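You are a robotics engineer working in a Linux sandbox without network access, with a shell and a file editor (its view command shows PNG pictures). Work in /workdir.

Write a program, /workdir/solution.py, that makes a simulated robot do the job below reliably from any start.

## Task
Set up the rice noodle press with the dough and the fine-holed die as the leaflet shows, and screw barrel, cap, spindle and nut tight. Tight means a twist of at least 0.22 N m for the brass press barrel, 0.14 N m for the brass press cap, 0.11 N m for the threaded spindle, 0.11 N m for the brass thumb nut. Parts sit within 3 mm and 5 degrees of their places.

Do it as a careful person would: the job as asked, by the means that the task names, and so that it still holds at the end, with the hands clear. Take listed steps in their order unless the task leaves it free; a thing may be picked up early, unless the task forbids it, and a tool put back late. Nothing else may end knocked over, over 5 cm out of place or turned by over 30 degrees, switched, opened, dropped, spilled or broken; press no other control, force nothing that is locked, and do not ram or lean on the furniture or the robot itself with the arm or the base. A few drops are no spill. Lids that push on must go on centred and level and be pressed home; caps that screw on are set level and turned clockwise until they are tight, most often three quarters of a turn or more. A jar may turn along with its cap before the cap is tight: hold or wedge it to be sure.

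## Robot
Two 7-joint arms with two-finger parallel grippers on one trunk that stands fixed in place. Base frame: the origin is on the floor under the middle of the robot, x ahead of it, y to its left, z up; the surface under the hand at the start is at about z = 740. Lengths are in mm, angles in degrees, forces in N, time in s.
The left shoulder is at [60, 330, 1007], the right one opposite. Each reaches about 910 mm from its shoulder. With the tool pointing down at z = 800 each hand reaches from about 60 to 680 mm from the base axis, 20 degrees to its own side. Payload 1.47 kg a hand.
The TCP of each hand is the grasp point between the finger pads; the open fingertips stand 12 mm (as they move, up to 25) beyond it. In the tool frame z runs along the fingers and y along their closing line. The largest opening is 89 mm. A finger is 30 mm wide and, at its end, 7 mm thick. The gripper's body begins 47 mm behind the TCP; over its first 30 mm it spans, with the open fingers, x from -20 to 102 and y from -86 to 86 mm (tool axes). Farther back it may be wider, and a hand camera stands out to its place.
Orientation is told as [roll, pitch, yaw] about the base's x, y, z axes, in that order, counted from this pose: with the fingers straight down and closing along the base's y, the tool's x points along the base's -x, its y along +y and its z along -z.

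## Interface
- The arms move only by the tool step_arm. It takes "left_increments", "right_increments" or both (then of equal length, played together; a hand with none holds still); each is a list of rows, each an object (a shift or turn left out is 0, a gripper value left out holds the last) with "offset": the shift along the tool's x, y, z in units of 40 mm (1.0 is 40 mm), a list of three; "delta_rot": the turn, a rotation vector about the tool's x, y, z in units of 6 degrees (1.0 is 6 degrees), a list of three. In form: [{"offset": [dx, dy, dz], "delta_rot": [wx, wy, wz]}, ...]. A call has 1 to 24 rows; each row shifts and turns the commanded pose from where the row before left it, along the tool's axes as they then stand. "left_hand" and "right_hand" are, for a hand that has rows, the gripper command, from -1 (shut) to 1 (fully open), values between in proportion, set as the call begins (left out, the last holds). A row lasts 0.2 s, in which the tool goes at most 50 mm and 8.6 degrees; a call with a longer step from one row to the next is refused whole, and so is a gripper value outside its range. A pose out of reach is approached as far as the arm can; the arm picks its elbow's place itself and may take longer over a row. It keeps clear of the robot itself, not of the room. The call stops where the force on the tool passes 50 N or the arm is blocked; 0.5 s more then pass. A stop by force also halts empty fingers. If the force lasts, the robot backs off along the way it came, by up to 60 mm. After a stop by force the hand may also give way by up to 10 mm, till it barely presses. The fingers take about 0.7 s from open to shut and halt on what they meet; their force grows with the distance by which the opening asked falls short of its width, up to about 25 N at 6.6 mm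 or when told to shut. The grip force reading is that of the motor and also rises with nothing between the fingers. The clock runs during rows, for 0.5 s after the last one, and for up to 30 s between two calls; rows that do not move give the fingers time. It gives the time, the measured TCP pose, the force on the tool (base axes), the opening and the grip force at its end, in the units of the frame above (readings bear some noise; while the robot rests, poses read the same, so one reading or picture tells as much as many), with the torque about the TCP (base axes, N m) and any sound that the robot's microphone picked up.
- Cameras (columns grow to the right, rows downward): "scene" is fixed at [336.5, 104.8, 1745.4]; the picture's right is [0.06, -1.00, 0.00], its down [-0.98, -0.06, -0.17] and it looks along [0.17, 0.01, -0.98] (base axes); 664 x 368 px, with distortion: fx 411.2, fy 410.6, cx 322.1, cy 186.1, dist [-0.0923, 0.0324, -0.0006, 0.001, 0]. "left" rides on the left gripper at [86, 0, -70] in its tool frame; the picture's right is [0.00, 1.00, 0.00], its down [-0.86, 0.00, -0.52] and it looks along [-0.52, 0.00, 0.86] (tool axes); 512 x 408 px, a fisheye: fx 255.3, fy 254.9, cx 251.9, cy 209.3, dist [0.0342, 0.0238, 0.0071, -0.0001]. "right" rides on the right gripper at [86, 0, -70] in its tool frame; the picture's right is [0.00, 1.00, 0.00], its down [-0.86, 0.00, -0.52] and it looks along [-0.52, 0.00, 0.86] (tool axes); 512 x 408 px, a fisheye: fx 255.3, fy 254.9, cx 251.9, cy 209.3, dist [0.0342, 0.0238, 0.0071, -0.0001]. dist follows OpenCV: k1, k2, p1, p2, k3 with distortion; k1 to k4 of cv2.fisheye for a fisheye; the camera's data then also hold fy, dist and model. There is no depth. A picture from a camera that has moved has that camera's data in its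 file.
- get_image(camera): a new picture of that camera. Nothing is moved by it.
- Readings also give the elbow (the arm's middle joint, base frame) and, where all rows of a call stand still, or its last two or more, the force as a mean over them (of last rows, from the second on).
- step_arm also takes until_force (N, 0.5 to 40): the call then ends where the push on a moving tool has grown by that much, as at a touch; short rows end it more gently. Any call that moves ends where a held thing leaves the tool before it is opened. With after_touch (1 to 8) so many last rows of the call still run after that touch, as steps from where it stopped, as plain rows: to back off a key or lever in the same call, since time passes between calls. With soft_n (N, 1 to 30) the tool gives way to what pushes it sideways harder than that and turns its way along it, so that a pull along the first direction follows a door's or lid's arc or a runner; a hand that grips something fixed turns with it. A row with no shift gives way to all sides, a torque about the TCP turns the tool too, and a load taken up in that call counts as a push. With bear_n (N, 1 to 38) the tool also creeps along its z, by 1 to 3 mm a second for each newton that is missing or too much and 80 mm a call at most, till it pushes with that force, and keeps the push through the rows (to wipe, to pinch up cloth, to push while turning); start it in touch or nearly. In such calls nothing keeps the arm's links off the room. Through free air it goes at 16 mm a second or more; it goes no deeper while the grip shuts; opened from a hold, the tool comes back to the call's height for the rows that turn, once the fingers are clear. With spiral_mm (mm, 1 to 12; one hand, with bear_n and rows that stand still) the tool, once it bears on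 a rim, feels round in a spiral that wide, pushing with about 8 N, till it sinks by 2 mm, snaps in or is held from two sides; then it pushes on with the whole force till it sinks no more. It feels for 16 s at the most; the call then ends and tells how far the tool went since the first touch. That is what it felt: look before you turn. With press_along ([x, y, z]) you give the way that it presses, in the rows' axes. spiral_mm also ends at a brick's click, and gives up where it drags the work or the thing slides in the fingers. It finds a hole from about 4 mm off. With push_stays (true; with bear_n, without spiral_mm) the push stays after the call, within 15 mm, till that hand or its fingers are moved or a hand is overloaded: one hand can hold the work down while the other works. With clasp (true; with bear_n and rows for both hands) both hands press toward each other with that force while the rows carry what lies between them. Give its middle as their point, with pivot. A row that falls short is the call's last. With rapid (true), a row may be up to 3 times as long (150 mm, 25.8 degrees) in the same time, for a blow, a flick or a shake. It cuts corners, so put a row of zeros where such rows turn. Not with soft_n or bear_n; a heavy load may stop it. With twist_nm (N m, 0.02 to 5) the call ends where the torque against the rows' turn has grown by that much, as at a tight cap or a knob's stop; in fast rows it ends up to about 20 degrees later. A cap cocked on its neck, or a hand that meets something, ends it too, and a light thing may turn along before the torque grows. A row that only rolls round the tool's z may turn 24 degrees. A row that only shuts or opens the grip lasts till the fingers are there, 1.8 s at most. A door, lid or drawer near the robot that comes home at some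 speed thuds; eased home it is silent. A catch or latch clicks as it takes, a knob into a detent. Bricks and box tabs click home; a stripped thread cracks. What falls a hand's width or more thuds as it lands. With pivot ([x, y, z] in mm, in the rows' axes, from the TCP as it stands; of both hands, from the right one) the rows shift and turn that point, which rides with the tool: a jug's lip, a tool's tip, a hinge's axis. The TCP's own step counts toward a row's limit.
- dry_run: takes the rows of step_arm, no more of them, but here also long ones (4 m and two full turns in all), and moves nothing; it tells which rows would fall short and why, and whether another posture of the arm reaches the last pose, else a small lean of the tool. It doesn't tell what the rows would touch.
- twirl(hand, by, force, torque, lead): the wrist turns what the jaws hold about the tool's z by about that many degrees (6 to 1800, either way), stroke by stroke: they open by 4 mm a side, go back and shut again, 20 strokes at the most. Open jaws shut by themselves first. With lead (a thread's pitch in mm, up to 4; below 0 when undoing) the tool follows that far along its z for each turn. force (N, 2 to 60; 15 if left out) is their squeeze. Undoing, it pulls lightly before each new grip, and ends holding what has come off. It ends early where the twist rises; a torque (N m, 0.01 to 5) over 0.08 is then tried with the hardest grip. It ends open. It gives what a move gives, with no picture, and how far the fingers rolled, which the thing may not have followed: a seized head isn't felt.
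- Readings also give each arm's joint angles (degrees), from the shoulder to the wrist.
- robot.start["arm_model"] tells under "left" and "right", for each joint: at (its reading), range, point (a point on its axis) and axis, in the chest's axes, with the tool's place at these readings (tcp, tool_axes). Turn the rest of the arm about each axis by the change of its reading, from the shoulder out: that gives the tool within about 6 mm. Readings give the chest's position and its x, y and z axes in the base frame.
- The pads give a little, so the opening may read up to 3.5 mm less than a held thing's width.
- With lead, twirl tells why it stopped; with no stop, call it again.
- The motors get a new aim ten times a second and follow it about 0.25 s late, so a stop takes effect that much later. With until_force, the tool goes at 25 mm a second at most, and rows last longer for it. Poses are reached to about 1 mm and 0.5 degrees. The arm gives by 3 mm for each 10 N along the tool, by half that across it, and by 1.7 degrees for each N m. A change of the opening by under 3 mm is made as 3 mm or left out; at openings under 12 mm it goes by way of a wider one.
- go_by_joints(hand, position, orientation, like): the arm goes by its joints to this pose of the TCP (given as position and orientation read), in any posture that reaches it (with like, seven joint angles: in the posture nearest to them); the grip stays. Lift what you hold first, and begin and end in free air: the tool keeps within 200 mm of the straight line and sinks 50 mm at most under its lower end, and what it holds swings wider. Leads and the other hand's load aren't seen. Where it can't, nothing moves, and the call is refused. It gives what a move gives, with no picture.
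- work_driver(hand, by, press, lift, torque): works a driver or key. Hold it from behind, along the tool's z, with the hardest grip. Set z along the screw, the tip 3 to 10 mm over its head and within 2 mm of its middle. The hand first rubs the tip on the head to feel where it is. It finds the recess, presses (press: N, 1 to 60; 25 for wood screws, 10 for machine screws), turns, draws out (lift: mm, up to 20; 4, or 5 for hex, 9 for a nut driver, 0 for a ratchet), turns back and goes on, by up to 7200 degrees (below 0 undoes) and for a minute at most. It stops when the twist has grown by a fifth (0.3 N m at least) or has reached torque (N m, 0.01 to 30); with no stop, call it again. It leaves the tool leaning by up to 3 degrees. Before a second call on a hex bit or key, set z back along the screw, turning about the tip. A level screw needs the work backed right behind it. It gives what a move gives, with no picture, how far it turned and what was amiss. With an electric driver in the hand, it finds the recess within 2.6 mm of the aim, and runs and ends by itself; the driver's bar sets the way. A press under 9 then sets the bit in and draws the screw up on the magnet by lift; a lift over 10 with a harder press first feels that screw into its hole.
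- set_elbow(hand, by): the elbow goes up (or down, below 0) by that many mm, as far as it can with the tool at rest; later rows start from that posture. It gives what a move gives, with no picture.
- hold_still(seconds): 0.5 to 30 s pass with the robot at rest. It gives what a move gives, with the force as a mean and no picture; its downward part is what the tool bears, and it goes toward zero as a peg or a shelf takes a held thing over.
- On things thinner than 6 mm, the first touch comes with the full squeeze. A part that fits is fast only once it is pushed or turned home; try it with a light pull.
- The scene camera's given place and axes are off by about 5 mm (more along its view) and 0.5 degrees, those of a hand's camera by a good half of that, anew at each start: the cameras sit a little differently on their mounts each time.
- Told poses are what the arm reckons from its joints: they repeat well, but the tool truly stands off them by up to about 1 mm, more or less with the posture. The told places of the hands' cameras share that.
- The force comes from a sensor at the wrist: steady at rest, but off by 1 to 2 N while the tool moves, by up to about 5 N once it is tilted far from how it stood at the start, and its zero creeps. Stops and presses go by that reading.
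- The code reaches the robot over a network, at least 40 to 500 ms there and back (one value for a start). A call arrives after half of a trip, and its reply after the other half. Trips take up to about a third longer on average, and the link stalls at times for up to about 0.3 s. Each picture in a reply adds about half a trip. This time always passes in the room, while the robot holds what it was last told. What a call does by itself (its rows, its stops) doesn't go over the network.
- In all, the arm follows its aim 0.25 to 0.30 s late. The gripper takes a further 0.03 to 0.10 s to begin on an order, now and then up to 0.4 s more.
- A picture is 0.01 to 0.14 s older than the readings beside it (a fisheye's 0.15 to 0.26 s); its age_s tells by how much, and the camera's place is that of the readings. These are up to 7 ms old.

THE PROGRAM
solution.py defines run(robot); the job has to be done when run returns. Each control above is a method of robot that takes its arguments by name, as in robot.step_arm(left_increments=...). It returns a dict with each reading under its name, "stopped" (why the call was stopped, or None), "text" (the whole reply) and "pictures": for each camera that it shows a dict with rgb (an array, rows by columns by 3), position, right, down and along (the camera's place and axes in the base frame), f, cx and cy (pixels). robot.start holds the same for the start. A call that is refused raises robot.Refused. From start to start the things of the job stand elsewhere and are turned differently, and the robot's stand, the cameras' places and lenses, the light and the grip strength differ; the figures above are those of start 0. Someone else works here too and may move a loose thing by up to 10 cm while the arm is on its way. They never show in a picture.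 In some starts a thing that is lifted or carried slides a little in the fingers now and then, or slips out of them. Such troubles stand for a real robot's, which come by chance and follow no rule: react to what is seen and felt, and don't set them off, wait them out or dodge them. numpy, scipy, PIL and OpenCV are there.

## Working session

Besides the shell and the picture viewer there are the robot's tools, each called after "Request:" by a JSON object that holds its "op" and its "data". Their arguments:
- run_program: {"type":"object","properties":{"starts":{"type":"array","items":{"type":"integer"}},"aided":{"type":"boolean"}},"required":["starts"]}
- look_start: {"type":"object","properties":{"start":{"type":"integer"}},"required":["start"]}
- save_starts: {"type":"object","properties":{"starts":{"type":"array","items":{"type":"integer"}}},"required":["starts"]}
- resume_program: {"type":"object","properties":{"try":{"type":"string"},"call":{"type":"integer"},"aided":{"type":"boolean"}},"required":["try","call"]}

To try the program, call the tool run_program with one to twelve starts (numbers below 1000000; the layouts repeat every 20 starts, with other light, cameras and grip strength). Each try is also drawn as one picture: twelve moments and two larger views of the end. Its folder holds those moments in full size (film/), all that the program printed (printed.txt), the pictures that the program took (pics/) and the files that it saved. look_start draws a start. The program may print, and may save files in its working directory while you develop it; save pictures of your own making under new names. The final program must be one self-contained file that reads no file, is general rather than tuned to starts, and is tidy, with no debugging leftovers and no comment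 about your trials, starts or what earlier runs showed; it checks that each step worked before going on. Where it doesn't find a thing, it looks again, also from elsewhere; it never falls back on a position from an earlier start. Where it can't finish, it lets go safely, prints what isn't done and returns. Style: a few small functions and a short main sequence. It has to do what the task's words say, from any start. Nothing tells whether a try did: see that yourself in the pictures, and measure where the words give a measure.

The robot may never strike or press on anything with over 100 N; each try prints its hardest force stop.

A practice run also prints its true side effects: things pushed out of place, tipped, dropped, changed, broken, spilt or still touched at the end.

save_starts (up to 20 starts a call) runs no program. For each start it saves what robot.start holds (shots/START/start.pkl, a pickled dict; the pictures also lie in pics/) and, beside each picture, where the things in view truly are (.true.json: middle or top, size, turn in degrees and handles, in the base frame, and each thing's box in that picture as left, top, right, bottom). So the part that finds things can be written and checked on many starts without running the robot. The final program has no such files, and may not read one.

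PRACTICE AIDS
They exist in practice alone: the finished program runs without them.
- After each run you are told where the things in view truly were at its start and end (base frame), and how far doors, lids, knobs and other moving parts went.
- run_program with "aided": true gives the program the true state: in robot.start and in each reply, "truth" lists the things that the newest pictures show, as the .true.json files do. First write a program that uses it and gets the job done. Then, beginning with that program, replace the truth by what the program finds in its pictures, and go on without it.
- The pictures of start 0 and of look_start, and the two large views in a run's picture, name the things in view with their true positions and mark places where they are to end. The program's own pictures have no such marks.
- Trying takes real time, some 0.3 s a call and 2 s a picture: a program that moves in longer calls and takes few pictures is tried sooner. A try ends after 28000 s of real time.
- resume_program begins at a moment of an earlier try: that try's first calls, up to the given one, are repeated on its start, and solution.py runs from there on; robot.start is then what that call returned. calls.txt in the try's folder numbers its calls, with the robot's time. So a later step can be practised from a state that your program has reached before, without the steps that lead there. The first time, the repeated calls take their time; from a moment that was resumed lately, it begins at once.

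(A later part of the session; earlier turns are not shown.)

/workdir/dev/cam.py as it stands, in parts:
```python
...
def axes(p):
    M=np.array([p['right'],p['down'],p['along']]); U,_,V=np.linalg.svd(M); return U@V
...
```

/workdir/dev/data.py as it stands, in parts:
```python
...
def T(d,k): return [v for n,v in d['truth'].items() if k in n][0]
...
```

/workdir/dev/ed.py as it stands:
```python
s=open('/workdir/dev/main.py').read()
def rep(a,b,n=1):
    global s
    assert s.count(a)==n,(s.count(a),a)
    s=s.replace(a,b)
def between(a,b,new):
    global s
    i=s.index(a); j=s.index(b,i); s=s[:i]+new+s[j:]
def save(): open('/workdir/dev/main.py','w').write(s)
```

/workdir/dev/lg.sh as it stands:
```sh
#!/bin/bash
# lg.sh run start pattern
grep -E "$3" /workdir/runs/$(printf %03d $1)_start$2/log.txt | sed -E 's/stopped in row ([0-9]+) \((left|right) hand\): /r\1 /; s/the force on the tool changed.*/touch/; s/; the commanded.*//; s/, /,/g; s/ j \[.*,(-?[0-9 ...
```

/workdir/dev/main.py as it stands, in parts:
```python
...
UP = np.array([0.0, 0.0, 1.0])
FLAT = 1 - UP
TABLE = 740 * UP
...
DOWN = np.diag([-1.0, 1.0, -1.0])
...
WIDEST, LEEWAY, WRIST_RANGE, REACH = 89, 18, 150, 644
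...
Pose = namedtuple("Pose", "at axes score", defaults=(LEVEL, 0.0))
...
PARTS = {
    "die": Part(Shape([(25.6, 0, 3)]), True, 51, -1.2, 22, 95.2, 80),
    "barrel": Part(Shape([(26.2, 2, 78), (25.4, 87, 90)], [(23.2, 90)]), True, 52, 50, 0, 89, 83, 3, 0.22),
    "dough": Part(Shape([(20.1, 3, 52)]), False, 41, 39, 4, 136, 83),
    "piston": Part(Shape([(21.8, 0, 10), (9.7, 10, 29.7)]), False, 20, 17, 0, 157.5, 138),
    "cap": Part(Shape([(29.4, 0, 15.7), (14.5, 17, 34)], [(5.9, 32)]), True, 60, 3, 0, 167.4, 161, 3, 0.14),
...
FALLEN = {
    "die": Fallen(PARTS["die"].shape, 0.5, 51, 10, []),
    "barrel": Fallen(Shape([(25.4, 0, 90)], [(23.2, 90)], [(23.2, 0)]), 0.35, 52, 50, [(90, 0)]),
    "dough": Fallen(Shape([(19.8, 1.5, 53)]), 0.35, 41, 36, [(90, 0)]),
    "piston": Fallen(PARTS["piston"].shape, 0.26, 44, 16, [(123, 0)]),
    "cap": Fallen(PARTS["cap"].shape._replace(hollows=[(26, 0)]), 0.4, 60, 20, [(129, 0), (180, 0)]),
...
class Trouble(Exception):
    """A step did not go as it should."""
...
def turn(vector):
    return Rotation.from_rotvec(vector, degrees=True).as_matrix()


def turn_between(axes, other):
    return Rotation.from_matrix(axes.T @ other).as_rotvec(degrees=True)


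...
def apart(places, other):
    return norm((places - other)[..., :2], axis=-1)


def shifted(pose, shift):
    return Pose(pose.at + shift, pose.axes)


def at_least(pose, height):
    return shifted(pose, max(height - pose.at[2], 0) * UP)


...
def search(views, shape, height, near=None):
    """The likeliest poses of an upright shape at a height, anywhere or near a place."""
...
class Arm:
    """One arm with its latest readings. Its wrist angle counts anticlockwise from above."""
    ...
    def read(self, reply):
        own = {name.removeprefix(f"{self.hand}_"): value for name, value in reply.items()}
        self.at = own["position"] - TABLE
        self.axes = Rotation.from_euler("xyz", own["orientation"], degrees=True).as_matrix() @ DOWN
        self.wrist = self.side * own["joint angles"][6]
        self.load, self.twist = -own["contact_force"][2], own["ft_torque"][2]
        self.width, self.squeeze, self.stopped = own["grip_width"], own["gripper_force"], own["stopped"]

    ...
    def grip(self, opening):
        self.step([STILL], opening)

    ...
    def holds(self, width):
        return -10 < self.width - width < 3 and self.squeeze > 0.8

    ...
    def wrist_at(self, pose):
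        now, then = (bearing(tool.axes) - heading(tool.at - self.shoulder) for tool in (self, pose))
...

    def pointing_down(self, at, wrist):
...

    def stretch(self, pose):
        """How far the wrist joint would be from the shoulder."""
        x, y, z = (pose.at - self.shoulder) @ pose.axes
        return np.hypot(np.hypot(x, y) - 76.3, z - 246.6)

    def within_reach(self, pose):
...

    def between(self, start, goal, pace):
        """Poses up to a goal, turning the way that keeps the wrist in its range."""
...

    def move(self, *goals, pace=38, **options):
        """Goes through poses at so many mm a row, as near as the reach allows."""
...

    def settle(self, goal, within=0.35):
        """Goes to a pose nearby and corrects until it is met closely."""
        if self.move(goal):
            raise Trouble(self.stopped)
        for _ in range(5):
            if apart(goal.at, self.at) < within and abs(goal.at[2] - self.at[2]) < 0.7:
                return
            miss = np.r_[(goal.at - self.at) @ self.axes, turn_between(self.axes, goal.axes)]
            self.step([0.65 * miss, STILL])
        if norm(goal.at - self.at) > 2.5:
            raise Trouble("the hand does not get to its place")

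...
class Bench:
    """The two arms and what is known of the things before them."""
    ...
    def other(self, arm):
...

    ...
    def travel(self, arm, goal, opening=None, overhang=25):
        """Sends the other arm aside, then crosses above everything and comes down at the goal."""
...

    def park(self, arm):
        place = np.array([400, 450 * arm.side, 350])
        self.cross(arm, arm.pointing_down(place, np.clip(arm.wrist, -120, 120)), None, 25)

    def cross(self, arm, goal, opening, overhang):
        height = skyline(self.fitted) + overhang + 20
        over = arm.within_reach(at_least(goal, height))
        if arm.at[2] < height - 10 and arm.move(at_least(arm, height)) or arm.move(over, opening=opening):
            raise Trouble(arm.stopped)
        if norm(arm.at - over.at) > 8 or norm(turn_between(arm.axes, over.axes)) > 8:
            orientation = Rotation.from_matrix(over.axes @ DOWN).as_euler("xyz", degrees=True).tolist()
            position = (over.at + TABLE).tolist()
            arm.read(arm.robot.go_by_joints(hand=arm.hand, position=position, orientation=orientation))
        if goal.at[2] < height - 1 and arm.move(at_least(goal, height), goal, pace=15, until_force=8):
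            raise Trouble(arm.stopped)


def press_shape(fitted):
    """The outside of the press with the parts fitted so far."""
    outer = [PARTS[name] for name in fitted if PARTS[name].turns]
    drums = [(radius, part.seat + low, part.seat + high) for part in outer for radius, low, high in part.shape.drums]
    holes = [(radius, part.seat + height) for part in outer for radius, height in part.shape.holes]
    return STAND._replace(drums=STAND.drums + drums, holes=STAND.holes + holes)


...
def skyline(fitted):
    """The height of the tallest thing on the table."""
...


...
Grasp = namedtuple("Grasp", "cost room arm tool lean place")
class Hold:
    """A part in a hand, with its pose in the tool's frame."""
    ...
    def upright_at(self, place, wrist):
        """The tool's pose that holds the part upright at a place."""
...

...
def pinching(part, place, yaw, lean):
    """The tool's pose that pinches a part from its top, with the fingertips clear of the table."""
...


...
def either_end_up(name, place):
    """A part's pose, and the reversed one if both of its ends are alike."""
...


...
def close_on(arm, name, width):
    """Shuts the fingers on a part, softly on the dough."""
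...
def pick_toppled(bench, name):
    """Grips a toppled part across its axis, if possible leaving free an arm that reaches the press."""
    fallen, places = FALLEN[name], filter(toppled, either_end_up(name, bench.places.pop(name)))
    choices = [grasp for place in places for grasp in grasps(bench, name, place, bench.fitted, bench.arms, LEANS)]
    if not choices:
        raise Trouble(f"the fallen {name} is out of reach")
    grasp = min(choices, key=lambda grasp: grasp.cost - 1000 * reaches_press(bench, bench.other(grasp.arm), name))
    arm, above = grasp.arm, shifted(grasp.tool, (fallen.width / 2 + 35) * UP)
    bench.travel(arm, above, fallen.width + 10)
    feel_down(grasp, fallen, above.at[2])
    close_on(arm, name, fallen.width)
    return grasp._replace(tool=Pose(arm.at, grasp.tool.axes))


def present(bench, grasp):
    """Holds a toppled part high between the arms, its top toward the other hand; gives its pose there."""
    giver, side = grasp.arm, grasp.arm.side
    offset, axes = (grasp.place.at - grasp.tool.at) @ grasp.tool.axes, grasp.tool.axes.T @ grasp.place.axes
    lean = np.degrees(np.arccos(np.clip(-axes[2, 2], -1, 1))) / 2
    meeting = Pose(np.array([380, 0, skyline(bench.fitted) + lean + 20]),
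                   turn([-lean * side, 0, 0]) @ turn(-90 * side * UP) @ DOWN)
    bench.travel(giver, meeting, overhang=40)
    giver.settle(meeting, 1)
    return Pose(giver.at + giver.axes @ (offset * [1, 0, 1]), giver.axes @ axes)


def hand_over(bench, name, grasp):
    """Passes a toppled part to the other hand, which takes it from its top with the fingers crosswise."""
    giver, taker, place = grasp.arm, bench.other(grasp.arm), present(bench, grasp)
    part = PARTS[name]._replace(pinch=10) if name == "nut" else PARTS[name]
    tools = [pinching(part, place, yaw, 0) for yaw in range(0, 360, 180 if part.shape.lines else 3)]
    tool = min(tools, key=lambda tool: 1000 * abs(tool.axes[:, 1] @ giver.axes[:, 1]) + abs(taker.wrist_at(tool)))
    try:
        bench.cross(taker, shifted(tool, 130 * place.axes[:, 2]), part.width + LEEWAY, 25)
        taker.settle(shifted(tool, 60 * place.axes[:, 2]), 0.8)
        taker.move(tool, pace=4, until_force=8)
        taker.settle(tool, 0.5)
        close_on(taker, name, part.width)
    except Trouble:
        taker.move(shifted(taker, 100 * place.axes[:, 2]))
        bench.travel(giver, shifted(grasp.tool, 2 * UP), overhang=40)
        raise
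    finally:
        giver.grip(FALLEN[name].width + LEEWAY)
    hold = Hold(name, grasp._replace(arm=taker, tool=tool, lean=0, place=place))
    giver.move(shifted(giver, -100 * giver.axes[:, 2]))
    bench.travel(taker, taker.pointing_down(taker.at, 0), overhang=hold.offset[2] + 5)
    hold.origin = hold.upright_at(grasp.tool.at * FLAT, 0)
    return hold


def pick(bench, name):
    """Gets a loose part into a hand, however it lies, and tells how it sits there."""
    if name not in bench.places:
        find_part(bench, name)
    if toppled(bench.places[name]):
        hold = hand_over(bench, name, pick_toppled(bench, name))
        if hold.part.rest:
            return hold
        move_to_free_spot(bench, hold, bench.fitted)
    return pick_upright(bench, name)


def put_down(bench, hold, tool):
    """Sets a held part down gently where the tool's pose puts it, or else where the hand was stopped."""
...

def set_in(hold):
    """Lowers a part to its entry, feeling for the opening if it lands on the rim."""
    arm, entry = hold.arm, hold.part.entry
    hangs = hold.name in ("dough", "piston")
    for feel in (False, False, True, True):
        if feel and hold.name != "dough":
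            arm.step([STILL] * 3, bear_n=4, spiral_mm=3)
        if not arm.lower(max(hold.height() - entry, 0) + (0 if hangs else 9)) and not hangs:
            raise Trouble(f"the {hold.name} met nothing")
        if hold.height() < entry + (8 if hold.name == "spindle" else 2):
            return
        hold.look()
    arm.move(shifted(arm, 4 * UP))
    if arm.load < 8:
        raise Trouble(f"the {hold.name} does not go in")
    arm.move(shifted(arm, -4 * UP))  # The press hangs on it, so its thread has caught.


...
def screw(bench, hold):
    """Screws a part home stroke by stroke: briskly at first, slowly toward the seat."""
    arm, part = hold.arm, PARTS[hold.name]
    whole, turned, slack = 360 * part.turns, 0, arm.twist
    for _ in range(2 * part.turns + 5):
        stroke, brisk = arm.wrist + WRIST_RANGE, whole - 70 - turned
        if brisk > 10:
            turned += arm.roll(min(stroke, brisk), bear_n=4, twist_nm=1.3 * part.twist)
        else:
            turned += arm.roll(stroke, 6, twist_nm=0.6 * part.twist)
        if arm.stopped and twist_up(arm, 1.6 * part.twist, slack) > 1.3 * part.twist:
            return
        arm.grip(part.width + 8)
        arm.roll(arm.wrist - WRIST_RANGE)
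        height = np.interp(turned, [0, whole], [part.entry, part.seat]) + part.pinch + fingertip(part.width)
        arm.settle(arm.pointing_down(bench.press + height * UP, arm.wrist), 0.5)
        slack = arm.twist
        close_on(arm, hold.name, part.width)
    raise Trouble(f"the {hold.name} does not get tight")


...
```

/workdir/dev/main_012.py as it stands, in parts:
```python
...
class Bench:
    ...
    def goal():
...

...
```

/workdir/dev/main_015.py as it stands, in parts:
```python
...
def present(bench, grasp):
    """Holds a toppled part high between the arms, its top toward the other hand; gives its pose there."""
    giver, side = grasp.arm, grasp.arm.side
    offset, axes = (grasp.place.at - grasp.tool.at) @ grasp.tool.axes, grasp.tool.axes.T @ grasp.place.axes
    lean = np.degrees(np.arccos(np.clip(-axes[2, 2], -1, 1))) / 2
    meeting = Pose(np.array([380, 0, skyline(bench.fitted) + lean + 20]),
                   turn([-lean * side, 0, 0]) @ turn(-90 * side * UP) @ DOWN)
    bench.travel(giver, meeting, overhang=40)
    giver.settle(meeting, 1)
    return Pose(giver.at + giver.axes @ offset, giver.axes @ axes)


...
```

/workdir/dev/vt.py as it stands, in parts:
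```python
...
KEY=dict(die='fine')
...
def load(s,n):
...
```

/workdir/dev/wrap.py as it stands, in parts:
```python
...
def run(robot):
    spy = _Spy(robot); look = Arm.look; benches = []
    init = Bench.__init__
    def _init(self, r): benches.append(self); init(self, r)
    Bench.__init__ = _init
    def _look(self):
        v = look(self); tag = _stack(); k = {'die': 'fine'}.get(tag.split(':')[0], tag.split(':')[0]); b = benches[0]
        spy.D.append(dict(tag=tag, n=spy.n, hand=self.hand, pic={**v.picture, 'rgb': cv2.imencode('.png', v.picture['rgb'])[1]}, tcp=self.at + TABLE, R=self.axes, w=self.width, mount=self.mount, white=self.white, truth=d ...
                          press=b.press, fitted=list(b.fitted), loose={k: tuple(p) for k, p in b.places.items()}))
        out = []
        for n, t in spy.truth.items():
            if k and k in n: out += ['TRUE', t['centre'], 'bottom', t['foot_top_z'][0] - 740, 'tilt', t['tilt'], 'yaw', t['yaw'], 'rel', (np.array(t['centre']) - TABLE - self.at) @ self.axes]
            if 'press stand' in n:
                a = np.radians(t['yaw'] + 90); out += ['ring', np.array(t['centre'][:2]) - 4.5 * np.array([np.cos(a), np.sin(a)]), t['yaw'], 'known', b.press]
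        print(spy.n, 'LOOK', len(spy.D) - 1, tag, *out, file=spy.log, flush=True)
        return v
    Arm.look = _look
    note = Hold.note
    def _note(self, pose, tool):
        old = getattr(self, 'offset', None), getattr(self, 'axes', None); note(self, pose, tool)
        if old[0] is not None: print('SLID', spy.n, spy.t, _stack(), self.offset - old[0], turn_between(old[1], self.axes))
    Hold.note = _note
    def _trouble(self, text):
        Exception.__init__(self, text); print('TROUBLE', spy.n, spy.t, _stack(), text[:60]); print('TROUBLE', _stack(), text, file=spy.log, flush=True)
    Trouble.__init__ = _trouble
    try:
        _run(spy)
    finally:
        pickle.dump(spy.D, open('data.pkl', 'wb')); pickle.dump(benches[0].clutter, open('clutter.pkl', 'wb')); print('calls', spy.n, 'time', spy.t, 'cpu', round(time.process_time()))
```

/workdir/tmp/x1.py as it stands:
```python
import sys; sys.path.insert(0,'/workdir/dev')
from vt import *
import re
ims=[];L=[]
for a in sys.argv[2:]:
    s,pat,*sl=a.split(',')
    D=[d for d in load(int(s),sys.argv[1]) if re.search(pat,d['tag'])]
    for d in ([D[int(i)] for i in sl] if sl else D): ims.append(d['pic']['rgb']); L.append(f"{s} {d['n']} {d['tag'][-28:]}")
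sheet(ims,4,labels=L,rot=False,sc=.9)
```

```bash
cd /workdir; cp dev/main.py dev/main_024.py; cat > tmp/e1.py <<'E'
import sys; sys.path.insert(0,'/workdir/dev')
from ed import *
rep('''    return grasp._replace(tool=Pose(arm.at, grasp.tool.axes))
''','''    jaws = grasp.tool.axes[:, 1]
    centred = shifted(grasp.place, (arm.at - grasp.tool.at) @ jaws * jaws)
    return grasp._replace(tool=Pose(arm.at, grasp.tool.axes), place=centred)
''')
rep('giver.axes @ (offset * [1, 0, 1])','giver.axes @ offset')
between('def hand_over(','def pick(bench','''def take_crosswise(bench, name, giver, place):
    """Grips a presented part from its top with the other hand, between the giver's fingers."""
    taker, outward = bench.other(giver), place.axes[:, 2]
    part = PARTS[name]._replace(pinch=10) if name == "nut" else PARTS[name]
    tools = [pinching(part, place, yaw, 0) for yaw in range(0, 360, 180 if part.shape.lines else 3)]
    tool = min(tools, key=lambda tool: 1000 * abs(tool.axes[:, 1] @ giver.axes[:, 1]) + abs(taker.wrist_at(tool)))
    bench.cross(taker, shifted(tool, 130 * outward), part.width + LEEWAY, 25)
    try:
        taker.settle(shifted(tool, 60 * outward), 0.8)
        taker.move(tool, pace=4, until_force=8)
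        taker.settle(tool, 0.5)
        close_on(taker, name, part.width)
    except Trouble:
        taker.move(shifted(taker, 100 * outward))
        raise
    return Hold(name, Grasp(0, 0, taker, tool, 0, place))


def hand_over(bench, name, grasp):
    """Rights a toppled part by passing it to the other hand; if that fails, lays it back."""
    giver, width = grasp.arm, FALLEN[name].width
    try:
        hold = take_crosswise(bench, name, giver, present(bench, grasp))
    except Trouble:
        if giver.holds(width):
            bench.travel(giver, shifted(grasp.tool, 2 * UP), overhang=40)
        raise
    finally:
        giver.grip(width + LEEWAY)
    giver.move(shifted(giver, -100 * giver.axes[:, 2]))
    bench.travel(hold.arm, hold.arm.pointing_down(hold.arm.at, 0), overhang=hold.offset[2] + 5)
    hold.origin = hold.upright_at(grasp.tool.at * FLAT, 0)
    return hold


''')
between('    def park(self, arm):','def press_shape','''    def park(self, arm):
        self.cross(arm, arm.parked(), None, 25)

    def cross(self, arm, goal, opening, overhang):
        height = skyline(self.fitted) + overhang + 20
        over = arm.within_reach(at_least(goal, height))
        if arm.at[2] < height - 10 and arm.move(at_least(arm, height)) or arm.move(over, opening=opening):
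            raise Trouble(arm.stopped)
        if arm.misses(over) and arm.move(arm.parked(), over):  # Drawing the arm in unwinds its shoulder.
            raise Trouble(arm.stopped)
        if arm.misses(over):
            arm.swing(over)
        if goal.at[2] < height - 1 and arm.move(at_least(goal, height), goal, pace=15, until_force=8):
            raise Trouble(arm.stopped)


''')
rep('''    def stretch(self, pose):''','''    def parked(self):
        return self.pointing_down(np.array([400, 450 * self.side, 350]), np.clip(self.wrist, -120, 120))

    def stretch(self, pose):''')
rep('''    def settle(self, goal, within=0.35):''','''    def misses(self, goal):
        return norm(self.at - goal.at) > 8 or norm(turn_between(self.axes, goal.axes)) > 8

    def swing(self, goal):
        """Goes to a pose by the joints, in any posture."""
        place, angles = goal.at + TABLE, Rotation.from_matrix(goal.axes @ DOWN).as_euler("xyz", degrees=True)
        try:
            self.read(self.robot.go_by_joints(hand=self.hand, position=place.tolist(), orientation=angles.tolist()))
        except self.robot.Refused as refusal:
            raise Trouble("the arm finds no way") from refusal

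    def settle(self, goal, within=0.35):''')
save()
E
python tmp/e1.py; for r in 016_start29 020_start35 020_start10; do grep -B2 -A2 'joint 1 at its' runs/$r/log.txt | sed -E 's/ F .* j \[/ j [/' | cut -c1-200 | head -8; echo; done
```

```text
408 LOOK 89 :find_press>fresh_views>look_round ring [601.4 -24.9] 79.0 known [601.1 -24.2   0. ]
409 734.3 dough:is_seated>move r [430.1, -150.7, 990.0] [0.2, 0.2, 33.3] j [128, -62, -61, -138]
410 736.6 dough:is_seated>travel>move r [639.5, -18.9, 962.5] [-0.1, -0.2, 20.6] j [175, -90, -72, -148] !! right hand out of reach, approached as far as the arm can: row 8 (row 8: joint 1 at its end 
411 742.7 dough:is_seated>travel r [666.6, -2.2, 958.3] [-0.1, 0.0, 18.8] j [16, 40, -33, -161]
412 743.6 dough:is_seated>look r [666.8, -2.5, 958.1] [-0.2, 0.0, 18.8] j [17, 40, -33, -161]

360 LOOK 76 :find_press>fresh_views>look_round ring [601.5 -24.3] -86.0 known [601.9 -24.4   0. ]
361 618.8 dough:is_seated>move r [429.4, -150.1, 989.8] [0.2, -0.1, 34.5] j [131, -59, -65, -136]
362 621.0 dough:is_seated>travel>move r [638.5, -18.0, 962.2] [0.0, -0.1, 22.8] j [176, -92, -70, -150] !! right hand out of reach, approached as far as the arm can: row 8 (row 8: joint 1 at its end (
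363 625.8 dough:is_seated>travel r [664.3, 1.0, 957.7] [0.1, 0.0, 21.5] j [16, 42, -35, -163]
364 626.6 dough:is_seated>look r [664.3, 1.0, 958.0] [0.1, -0.1, 21.5] j [16, 42, -35, -163]

277 LOOK 55 dough:pick>find_part>spot_fallen>look_closely ring [633.5 -24. ] -90.0 known [633.8 -25.1   0. ] TRUE [633.0, -57.0, 770.0] bottom 3.0 tilt 0 yaw 89.0 rel [  0.6   0.7 171.8]
278 471.2 dough:pick>find_part>spot_fallen>look_closely>travel>move r [633.6, -57.6, 957.9] [0.1, 0.1, -9.6] j [166, -94, -64, -118]
279 476.4 dough:pick>find_part>spot_fallen>look_closely>travel>move r [631.7, -32.9, 1006.7] [0.1, 0.2, 171.5] j [175, -89, -69, 60] !! right hand out of reach, approached as far as the arm can: row 2
280 477.6 dough:pick>find_part>spot_fallen>look_closely>travel>move r [631.7, -33.3, 1010.4] [0.1, 0.3, 160.0] j [176, -90, -68, 71] !! right hand out of reach, approached as far as the arm can: row 2
281 482.0 dough:pick>find_part>spot_fallen>look_closely>travel r [630.8, -24.7, 1023.2] [-0.1, 0.1, 116.3] j [44, -33, 22, 83]
282 483.0 dough:pick>find_part>spot_fallen>look_closely>look r [630.7, -24.7, 1023.2] [-0.2, 0.1, 116.3] j [44, -33, 22, 83]
--
523 LOOK 111 dough:pick>find_part>spot_fallen>look_closely ring [633.5 -24. ] -90.0 known [634.2 -24.9   0. ] TRUE [633.0, -57.0, 770.0] bottom 3.0 tilt 0 yaw 89.0 rel [  1.2   1.8 173.4]
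```

```bash
cd /workdir; cat > tmp/e2.py <<'E'
import sys; sys.path.insert(0,'/workdir/dev')
from ed import *
between('        if arm.misses(over) and arm.move(arm.parked()','        if goal.at[2] < height - 1','''        if norm(arm.at - over.at) > 8 or norm(turn_between(arm.axes, over.axes)) > 8:
            arm.unwind(over)
''')
between('    def misses(self, goal):','    def settle(','''    def unwind(self, goal):
        """Gets to a pose in another posture: by the joints, or else by drawing the arm in and raising its elbow."""
        place, angles = goal.at + TABLE, Rotation.from_matrix(goal.axes @ DOWN).as_euler("xyz", degrees=True)
        try:
            self.read(self.robot.go_by_joints(hand=self.hand, position=place.tolist(), orientation=angles.tolist()))
        except self.robot.Refused:
            self.move(self.parked())
            self.read(self.robot.set_elbow(hand=self.hand, by=150))
            self.move(goal)

''')
save()
E
python tmp/e2.py; python - <<'E'
import pickle
s=pickle.load(open('/workdir/shots/15/start.pkl','rb'))
src=open('/workdir/dev/main.py').read()
src+='''

def run(robot):
    robot.start.setdefault('arm_model', %r); robot.start.setdefault('chest position', %r)
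    bench = Bench(robot); arm = bench.arms[1]; bench.fitted = ['die','barrel','dough']
    read = Arm.read
    def _read(self, r):
        read(self, r); print(r['right_position'], r['right_orientation'], r['right_joint angles'], r['right_elbow'], [l[:150] for l in r['text'].split('\\n') if not l.startswith(('left','right_','chest','time'))])
    Arm.read = _read
    lean=55; side=-1
    meeting = Pose(np.array([380, 0, skyline(bench.fitted) + lean + 20]), turn([-lean * side, 0, 0]) @ turn(-90 * side * UP) @ DOWN)
    arm.move(arm.parked())
    arm.read(robot.set_elbow(hand='right', by=150))
    arm.move(meeting)
''' % (s['arm_model'], s['chest position'])
open('/workdir/solution.py','w').write(src)
E
```

```text
(no output)
```

Request:
{"op": "resume_program", "data": {"try": "024_start55", "call": 364, "aided": true}}

```text
start 55: the program ran to its end; ended at 710 s after 3 calls; force stops 0; side effects: press piston is still touched; picture: runs/025_start55/film.png
truly, at the start (base frame, mm): three-legged press stand middle [606.0, -24.0, 787.0], turned -86.0 degrees; fine-holed die middle [381.0, -21.0, 763.0], turned 84.0 degrees; rice dough roll middle [492.0, 138.0, 771.0], turned 87.0 degrees; steel piston middle [686.0, -177.0, 755.0], turned 58.0 degrees; press crank middle [469.0, -128.0, 765.0], turned -104.0 degrees; brass press barrel middle [614.0, 151.0, 785.0], turned 101.0 degrees; brass press cap middle [561.0, -165.0, 757.0], turned 73.0 degrees; threaded spindle middle [365.0, -181.0, 796.0], turned 84.0 degrees; brass thumb nut middle [681.0, 124.0, 747.0], turned 40.0 degrees; tiffin fork middle [456.0, 268.0, 811.0], turned -90.0 degrees; tiffin spoon middle [392.0, 268.0, 811.0], turned -90.0 degrees; wide-holed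 die middle [373.0, -103.0, 763.0], turned 84.0 degrees; star die middle [389.0, 60.0, 763.0], turned 84.0 degrees; small steel saucer middle [492.0, 138.0, 745.0], turned 87.0 degrees; wooden cutlery block middle [424.0, 270.0, 758.0], turned -90.0 degrees; wooden die board middle [377.0, -57.0, 758.0], turned -96.0 degrees
truly, at the end (base frame, mm): three-legged press stand middle [606.0, -24.0, 787.0], turned -86.0 degrees; fine-holed die middle [601.0, -24.0, 821.0], turned 71.0 degrees; rice dough roll middle [601.0, -24.0, 850.0], turned 73.0 degrees; steel piston middle [379.0, 28.0, 983.0], turned -178.0 degrees; press crank middle [469.0, -128.0, 765.0], turned -104.0 degrees; brass press barrel middle [602.0, -25.0, 868.0], turned -118.0 degrees; brass press cap middle [561.0, -165.0, 757.0], turned 73.0 degrees; threaded spindle middle [365.0, -181.0, 796.0], turned 84.0 degrees; brass thumb nut middle [681.0, 124.0, 747.0], turned 40.0 degrees; star die middle [389.0, 60.0, 763.0], turned 84.0 degrees; wide-holed die middle [373.0, -103.0, 763.0], turned 84.0 degrees; wooden die board middle [377.0, -57.0, 758.0], turned -96.0 degrees; small steel saucer middle [492.0, 138.0, 745.0], turned 87.0 degrees; tiffin spoon middle [392.0, 268.0, 811.0], turned -90.0 degrees; tiffin fork middle [456.0, 268.0, 811.0], turned -90.0 degrees; teal cup lid middle [399.0, 458.0, 746.0], turned 90.0 degrees
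[399.6, -448.9, 1091.5] [0.2, -0.4, -137.0] [94.5, -80.5, -42.3, 111.2, -58.0, 128.7, -1.8] [117.0, -608.9, 1094.0] ["right joints allow a turn about the tool's z of: [220.0, -170.0]"]
[399.9, -448.6, 1092.0] [0.2, -0.3, -137.1] [54.5, -43.5, -48.4, 116.5, -31.4, 95.1, -30.6] [-9.9, -495.9, 1244.1] []
[380.4, -0.9, 988.9] [-0.1, -55.0, 90.1] [60.1, -18.3, -27.4, 144.6, 67.8, 39.6, 70.9] [57.2, -384.0, 1299.9] ["right joints allow a turn about the tool's z of: [100.0, -340.0]"]
```

```bash
cd /workdir; cat > tmp/e3.py <<'E'
import sys; sys.path.insert(0,'/workdir/dev')
from ed import *
rep('''    arm.move(shifted(arm, 4 * UP))
    if arm.load < 8:
        raise Trouble(f"the {hold.name} does not go in")
    arm.move(shifted(arm, -4 * UP))  # The press hangs on it, so its thread has caught.
''','''    if not has_caught(arm):
        raise Trouble(f"the {hold.name} does not go in")
''')
rep('''def set_in(hold):''','''def has_caught(arm):
    """Lifts a held part a little to feel whether the press hangs on its thread."""
    arm.move(shifted(arm, 4 * UP))
    if arm.load < 8:
        return False
    arm.move(shifted(arm, -4 * UP))
    return True


def set_in(hold):''')
rep('''    raise Trouble(f"the {hold.name} does not get tight")''','''    if not has_caught(arm):  # The barrel's ends look alike, but only one fits the stand.
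        put_down(bench, hold, hold.origin)
        bench.places[hold.name] = either_end_up(hold.name, bench.places[hold.name])[-1]
    raise Trouble(f"the {hold.name} does not get tight")''')
save()
E
python tmp/e3.py; dev/lg.sh 24 43 'LOOK.*nut:' 220 | awk '$1>775 && $1<830' | cut -c1-220;  dev/lg.sh 24 42 'LOOK.*die:' 220 | awk '$1>100 && $1<310' | grep -v look_round | cut -c1-220; python tmp/x1.py 024 '43,nut.*look_closely,0,1,2' '43,nut.*hover,-1' '42,die.*look_closely,0,1,2' '42,die.*pick_upright$,1' '44,barrel.*look_closely,0,1,2' '45,nut.*look_closely,0'
```

```text
794 LOOK 132 nut:pick>find_part>fresh_views>look_round ring [547.5 26.8] -87.0 known [547.8 26.7 0. ] TRUE [437.0,-32.0,752.0] bottom -3.0 tilt 90 yaw -110.0 rel [ 138.5 -202.3 331.5]
797 LOOK 133 nut:pick>find_part>fresh_views>look_round ring [547.5 26.8] -87.0 known [547.8 26.7 0. ] TRUE [437.0,-32.0,752.0] bottom -3.0 tilt 90 yaw -110.0 rel [ 26.9 -180.1 332.2]
801 LOOK 134 nut:pick>find_part>fresh_views>look_round ring [547.5 26.8] -87.0 known [547.8 26.7 0. ] TRUE [437.0,-32.0,752.0] bottom -3.0 tilt 90 yaw -110.0 rel [ 63.5 189.7 331.9]
804 LOOK 135 nut:pick>find_part>fresh_views>look_round ring [547.5 26.8] -87.0 known [547.8 26.7 0. ] TRUE [437.0,-32.0,752.0] bottom -3.0 tilt 90 yaw -110.0 rel [-55.4 105.3 332.5]
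809 LOOK 136 nut:pick>find_part>spot_fallen>look_closely ring [547.5 26.8] -87.0 known [547.8 26.7 0. ] TRUE [437.0,-32.0,752.0] bottom -3.0 tilt 90 yaw -110.0 rel [ 1.7 0.1 133.8]
814 LOOK 137 nut:pick>find_part>spot_fallen>look_closely ring [547.5 26.8] -87.0 known [547.8 26.7 0. ] TRUE [437.0,-32.0,752.0] bottom -3.0 tilt 90 yaw -110.0 rel [ 1.1 2.1 194. ]
819 LOOK 138 nut:pick>find_part>spot_fallen>look_closely ring [547.5 26.8] -87.0 known [547.8 26.7 0. ] TRUE [437.0,-32.0,752.0] bottom -3.0 tilt 90 yaw -110.0 rel [ -1.4 -0.3 134.2]
824 LOOK 139 nut:pick>pick_upright>hover ring [547.5 26.8] -87.0 known [547.8 26.7 0. ] TRUE [437.0,-32.0,752.0] bottom -3.0 tilt 90 yaw -110.0 rel [-12.2 1.8 43.4]
101 LOOK 25 die:is_seated ring [583.5 22.8] -88.0 known [584. 23.3 0. ] TRUE [429.0,55.0,741.0] bottom 0.0 tilt 0 yaw 90.0 rel [ -18. -132.5 184.1]
105 LOOK 26 die:is_seated ring [583.5 22.8] -88.0 known [584.5 22.7 0. ] TRUE [429.0,55.0,741.0] bottom 0.0 tilt 0 yaw 90.0 rel [-36.3 116.4 185. ]
123 LOOK 31 die:pick>find_part>spot_fallen>look_closely ring [583.5 22.8] -88.0 known [584. 22.8 0. ] TRUE [429.0,55.0,741.0] bottom 0.0 tilt 0 yaw 90.0 rel [-0.7 0.6 84.8]
128 LOOK 32 die:pick>find_part>spot_fallen>look_closely ring [583.5 22.8] -88.0 known [584. 22.8 0. ] TRUE [429.0,55.0,741.0] bottom 0.0 tilt 0 yaw 90.0 rel [ 0.3 1.1 84.9]
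133 LOOK 33 die:pick>find_part>spot_fallen>look_closely ring [583.5 22.8] -88.0 known [584. 22.8 0. ] TRUE [429.0,55.0,741.0] bottom 0.0 tilt 0 yaw 90.0 rel [-0.7 1.2 85.4]
139 LOOK 34 die:pick>pick_upright>hover ring [583.5 22.8] -88.0 known [584. 22.8 0. ] TRUE [429.0,55.0,741.0] bottom 0.0 tilt 0 yaw 90.0 rel [ 0.8 1. 41.7]
143 LOOK 35 die:pick>pick_upright ring [583.5 22.8] -88.0 known [584. 22.8 0. ] TRUE [429.0,55.0,741.0] bottom 0.0 tilt 0 yaw 90.0 rel [-0.4 -0.2 22.7]
167 LOOK 40 die:is_seated ring [583.5 22.8] -88.0 known [583.6 23. 0. ] TRUE [429.0,81.0,741.0] bottom 0.0 tilt 0 yaw 90.0 rel [148.6 145.1 182.3]
171 LOOK 41 die:is_seated ring [583.5 22.8] -88.0 known [583.8 22.9 0. ] TRUE [429.0,81.0,741.0] bottom 0.0 tilt 0 yaw 90.0 rel [-68.3 -89.5 184. ]
175 LOOK 42 die:is_seated ring [583.5 22.8] -88.0 known [584.4 22.2 0. ] TRUE [429.0,81.0,741.0] bottom 0.0 tilt 0 yaw 90.0 rel [ 34. 162.4 184.4]
193 LOOK 47 die:pick>find_part>spot_fallen>look_closely ring [583.5 22.8] -88.0 known [583.7 22.7 0. ] TRUE [429.0,81.0,741.0] bottom 0.0 tilt 0 yaw 90.0 rel [-0. -0.3 86.9]
198 LOOK 48 die:pick>find_part>spot_fallen>look_closely ring [583.5 22.8] -88.0 known [583.7 22.7 0. ] TRUE [429.0,81.0,741.0] bottom 0.0 tilt 0 yaw 90.0 rel [ 0.6 0.9 85.9]
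203 LOOK 49 die:pick>find_part>spot_fallen>look_closely ring [583.5 22.8] -88.0 known [583.7 22.7 0. ] TRUE [429.0,81.0,741.0] bottom 0.0 tilt 0 yaw 90.0 rel [-1.7 0.2 85.6]
209 LOOK 50 die:pick>pick_upright>hover ring [583.5 22.8] -88.0 known [583.7 22.7 0. ] TRUE [429.0,81.0,741.0] bottom 0.0 tilt 0 yaw 90.0 rel [-0.6 -0.3 42.2]
215 LOOK 51 die:pick>pick_upright>hover ring [583.5 22.8] -88.0 known [583.7 22.7 0. ] TRUE [429.0,81.0,741.0] bottom 0.0 tilt 0 yaw 90.0 rel [ 0.6 0.8 41.3]
219 LOOK 52 die:pick>pick_upright ring [583.5 22.8] -88.0 known [583.7 22.7 0. ] TRUE [429.0,81.0,741.0] bottom 0.0 tilt 0 yaw 90.0 rel [ 0.6 -0.1 22.7]
246 LOOK 57 die:is_seated ring [583.5 22.8] -88.0 known [583.4 23. 0. ] TRUE [428.0,80.0,741.0] bottom 0.0 tilt 0 yaw 91.0 rel [224.9 59.1 182.7]
250 LOOK 58 die:is_seated ring [583.5 22.8] -88.0 known [584. 22.8 0. ] TRUE [428.0,80.0,741.0] bottom 0.0 tilt 0 yaw 91.0 rel [-72.7 -86.2 184.6]
254 LOOK 59 die:is_seated ring [583.5 22.8] -88.0 known [584. 22. 0.] TRUE [428.0,80.0,741.0] bottom 0.0 tilt 0 yaw 91.0 rel [ 42.7 163.5 184.3]
272 LOOK 64 die:pick>find_part>spot_fallen>look_closely ring [583.5 22.8] -88.0 known [583.5 22.5 0. ] TRUE [428.0,80.0,741.0] bottom 0.0 tilt 0 yaw 91.0 rel [ 1.3 -0.5 84.7]
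277 LOOK 65 die:pick>find_part>spot_fallen>look_closely ring [583.5 22.8] -88.0 known [583.5 22.5 0. ] TRUE [428.0,80.0,741.0] bottom 0.0 tilt 0 yaw 91.0 rel [ 0.4 1.1 85. ]
282 LOOK 66 die:pick>find_part>spot_fallen>look_closely ring [583.5 22.8] -88.0 known [583.5 22.5 0. ] TRUE [428.0,80.0,741.0] bottom 0.0 tilt 0 yaw 91.0 rel [-0.3 -2.1 85.6]
288 LOOK 67 die:pick>pick_upright>hover ring [583.5 22.8] -88.0 known [583.5 22.5 0. ] TRUE [428.0,80.0,741.0] bottom 0.0 tilt 0 yaw 91.0 rel [ 0.7 0.6 42.3]
293 LOOK 68 die:pick>pick_upright>hover ring [583.5 22.8] -88.0 known [583.5 22.5 0. ] TRUE [428.0,80.0,741.0] bottom 0.0 tilt 0 yaw 91.0 rel [ 1. -0.6 42.2]
297 LOOK 69 die:pick>pick_upright ring [583.5 22.8] -88.0 known [583.5 22.5 0. ] TRUE [428.0,80.0,741.0] bottom 0.0 tilt 0 yaw 91.0 rel [ 1.1 0.2 22.5]
```

View /workdir/tmp/a.png

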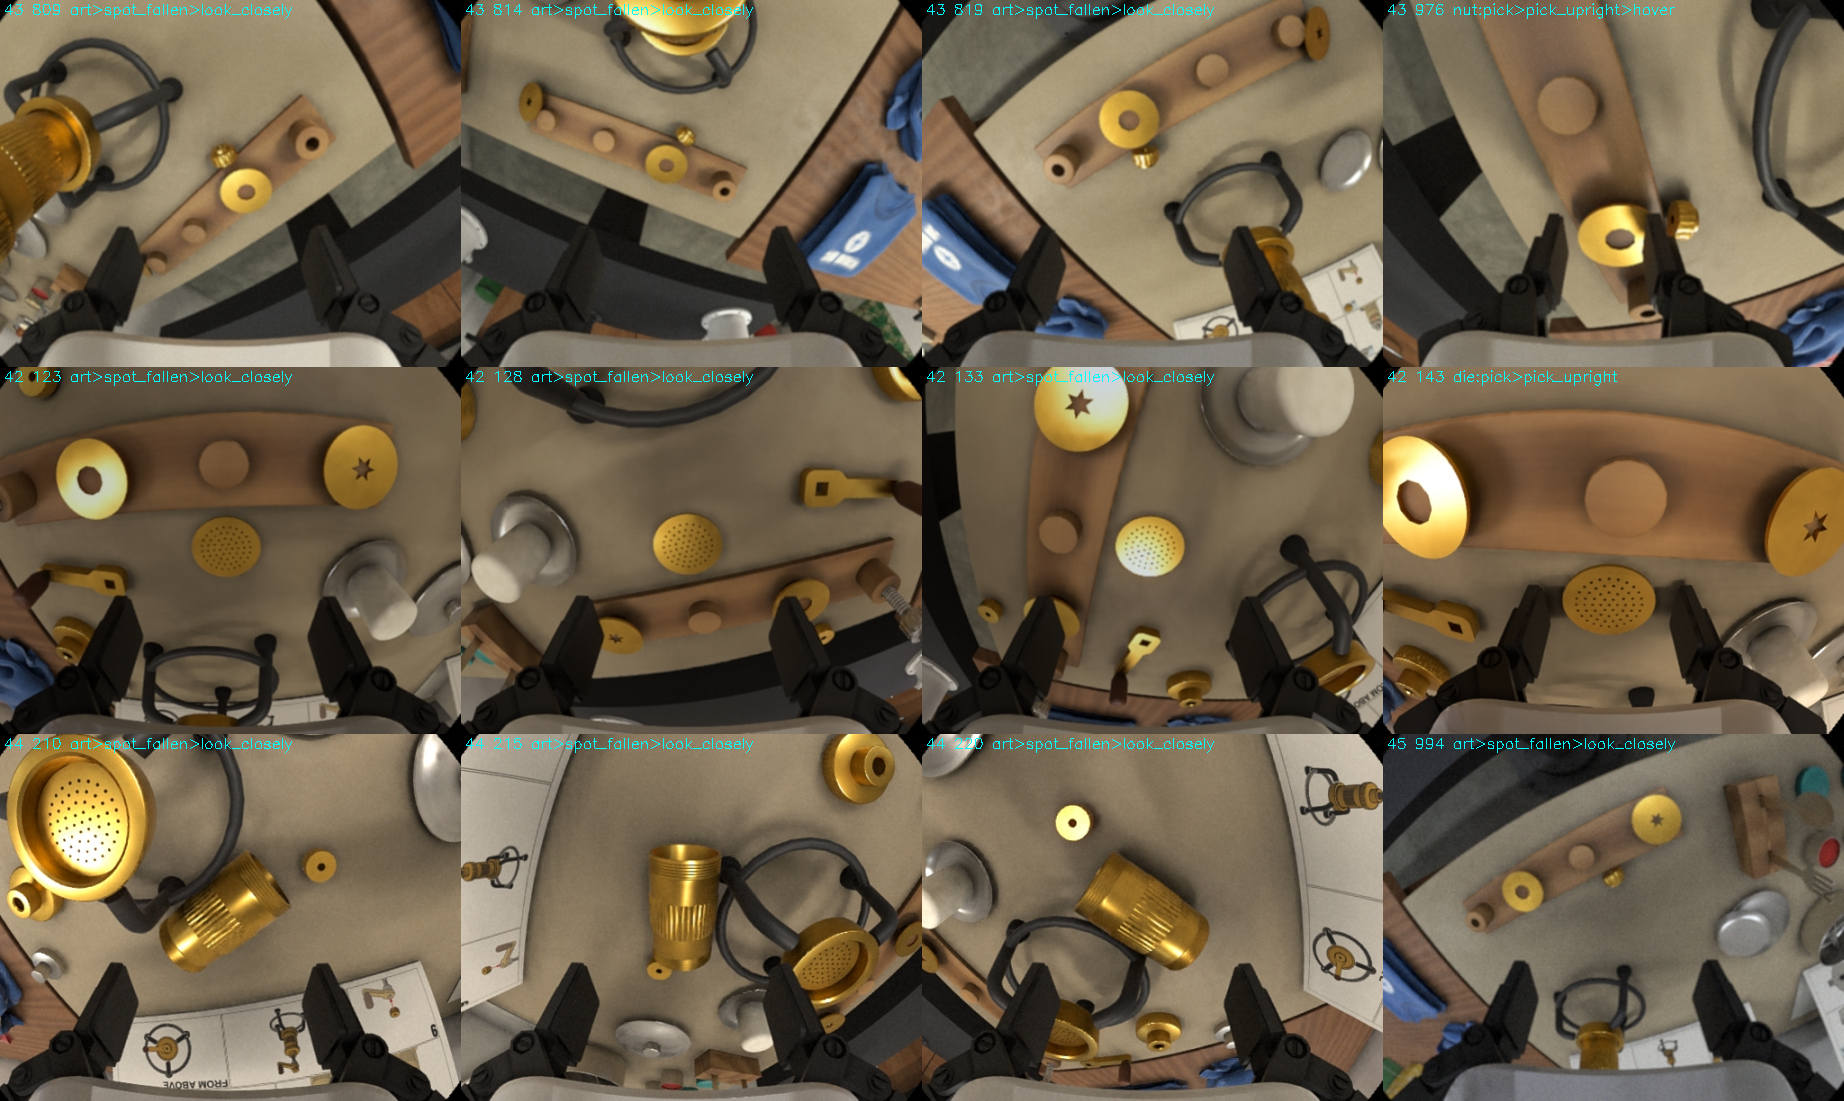

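```bash
cd /workdir; for s in 40 42 43 44 55; do dev/lg.sh 24 $s 'die:pick>pick_upright>close_on' 150 | grep -v 'w 6[0-9]'; echo; done; cat tmp/w2.py | head -40
```

```text
86 156.3 die:pick>pick_upright>close_on>grip l [379.5,204.4,783.5] [0.4,0.0,120.3] F [-0.2,-0.3,0.1] T [0.04,-0.05,-0.01] w 50.7 25.5 j7 -42
154 278.1 die:pick>pick_upright>close_on>grip l [338.5,223.7,768.2] [-0.7,-12.1,-3.3] F [1.0,-1.0,5.2] T [0.08,-0.04,-0.03] w 50.7 25.6 j7 -103

73 106.6 die:pick>pick_upright>close_on>grip l [365.5,60.8,783.3] [0.0,0.0,120.3] F [0.1,0.0,-0.2] T [0.01,0.0,0.0] w 50.8 27.8 j7 -44
145 231.4 die:pick>pick_upright>close_on>grip r [430.1,56.0,767.2] [0.1,-0.3,0.5] F [-0.4,-1.4,6.5] T [-0.01,0.07,-0.01] w 0.0 22.2 j7 -129
TROUBLE die:pick>pick_upright>close_on the fingers did not close on the die
225 384.6 die:pick>pick_upright>close_on>grip r [429.7,81.2,767.0] [0.5,-0.1,-0.1] F [0.0,-1.5,5.0] T [0.04,0.02,0.0] w 0.0 21.3 j7 -124
TROUBLE die:pick>pick_upright>close_on the fingers did not close on the die
299 527.2 die:pick>pick_upright>close_on>grip l [429.4,78.1,767.4] [-0.1,-0.1,0.1] F [0.7,-0.3,7.3] T [0.01,0.05,0.0] w 0.0 1.4 j7 -111
TROUBLE die:pick>pick_upright>close_on the fingers did not close on the die
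376 664.4 die:pick>pick_upright>close_on>grip l [430.6,96.5,762.8] [-0.3,0.0,-165.3] F [0.5,-0.1,-0.4] T [0.04,0.06,0.0] w 50.8 28.3 j7 24

68 100.9 die:pick>pick_upright>close_on>grip l [386.8,71.3,783.6] [-0.2,0.0,135.2] F [-0.5,0.4,-0.1] T [-0.04,-0.07,0.0] w 50.4 27.6 j7 -40
132 206.2 die:pick>pick_upright>close_on>grip l [344.2,96.1,768.6] [1.0,12.1,-175.1] F [0.4,0.2,4.1] T [0.01,0.02,-0.01] w 50.9 27.9 j7 69

69 109.2 die:pick>pick_upright>close_on>grip l [332.2,62.7,783.2] [0.5,0.0,120.0] F [-0.5,0.1,0.1] T [-0.03,-0.06,0.01] w 50.8 20.8 j7 -13
144 244.7 die:pick>pick_upright>close_on>grip r [375.2,74.3,768.1] [-2.0,13.4,0.7] F [-0.4,-0.7,2.9] T [-0.01,0.02,0.04] w 50.8 21.1 j7 -112

67 114.9 die:pick>pick_upright>close_on>grip r [381.4,-20.0,783.5] [-0.4,0.0,-119.8] F [0.1,0.0,-0.2] T [0.0,0.02,0.0] w 50.7 27.4 j7 -9
173 334.4 die:pick>pick_upright>close_on>grip r [381.0,-22.7,783.1] [-0.1,0.0,-120.1] F [0.1,0.4,-0.2] T [-0.05,0.02,0.01] w 50.7 27.7 j7 -27

import sys; sys.path.insert(0,'/workdir/dev')
from vt import *
from multiprocessing import Pool
F=pickle.load(open('/workdir/tmp/fallen.pkl','rb'))
def ref(n,p):
    p=Pose(*p); return shifted(p,-72*p.axes[:,0]) if n=='crank' else p
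def err(n,p,q):
    m=hull(FALLEN[n].shape)[1]; c=p.axes[:,2]@q.axes[:,2]
    if n in('barrel','dough','die'): c=abs(c)
    return norm(p.at+p.axes@m-q.at-q.axes@m), np.degrees(np.arccos(np.clip(c,-1,1))) if n!='crank' else norm(turn_between(p.axes,q.axes))
def job(s):
    D=load(s,14); out=[]; rng=np.random.default_rng(s)
    for s_,n,t,p in F:
        if s_!=s or n not in sys.argv[1:]: continue
        vs=[V(d) for d in D if d['tag']==n+':close']; t0=time.time()
        r=resting_near(vs,FALLEN[n],(np.array(t['centre'])+rng.uniform(-12,12,3))*FLAT)
        out.append((n,f"{s}:t{t['tilt']} %.2f e%.0f/%.0f"%(r.score,*err(n,ref(n,p),r))+('' if looks_like(vs,n,r) else ' COLOUR')))
    return out
if __name__=='__main__':
    R=sum(Pool(2).map(job,starts(14)),[])
    for n in sys.argv[1:]: print(n,' | '.join(x for k,x in R if k==n))
```

```bash
cd /workdir; cat > tmp/n1.py <<'E'
import sys; sys.path.insert(0,'/workdir/dev')
from vt import *
import re,glob,os
out=[]
for f in sorted(glob.glob('runs/01[3-9]_*/data.pkl')+glob.glob('runs/02*/data.pkl')):
    n,s=re.search(r'(\d+)_start(\d+)',f).groups()
    if 'look_closely' not in open(f.replace('data.pkl','log.txt')).read(): continue
    D=[d for d in load(int(s),n) if 'look_closely' in d['tag']]
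    for i in range(0,len(D)-2,3):
        d=D[i]; name=d['tag'].split(':')[0]
        cands=[k for k in PARTS if (name==k or name not in PARTS) and T(d,KEY.get(k,k)) and apart(np.array(T(d,KEY.get(k,k))['centre']),d['tcp'])<25]
        if cands: out.append((n,s,cands[0],T(d,KEY.get(cands[0],cands[0])),[{k:v for k,v in x.items() if k!='truth'} for x in D[i:i+3]]))
pickle.dump(out,open('tmp/close.pkl','wb'))
for n,s,k,t,D in out:
    if k=='nut': print(n,s,k,t['centre'],t['tilt'],[round(d['tcp'][2]-740) for d in D])
print(len(out))
E
python tmp/n1.py
```

```text
015 3 nut [368.0, 257.0, 747.0] 0 [189, 189, 120]
015 3 nut [353.0, 248.0, 747.0] 0 [138, 188, 98]
024 43 nut [437.0, -32.0, 752.0] 90 [146, 206, 146]
024 43 nut [437.0, -32.0, 752.0] 90 [147, 207, 148]
024 43 nut [437.0, -32.0, 752.0] 90 [156, 206, 156]
024 43 nut [437.0, -32.0, 752.0] 90 [153, 204, 154]
024 45 nut [374.0, 40.0, 753.0] 90 [190, 190, 110]
024 45 nut [451.0, -158.0, 753.0] 90 [134, 94, 104]
024 45 nut [400.0, -98.0, 747.0] 180 [194, 94, 194]
024 45 nut [547.0, -213.0, 747.0] 0 [92, 92, 91]
81
```

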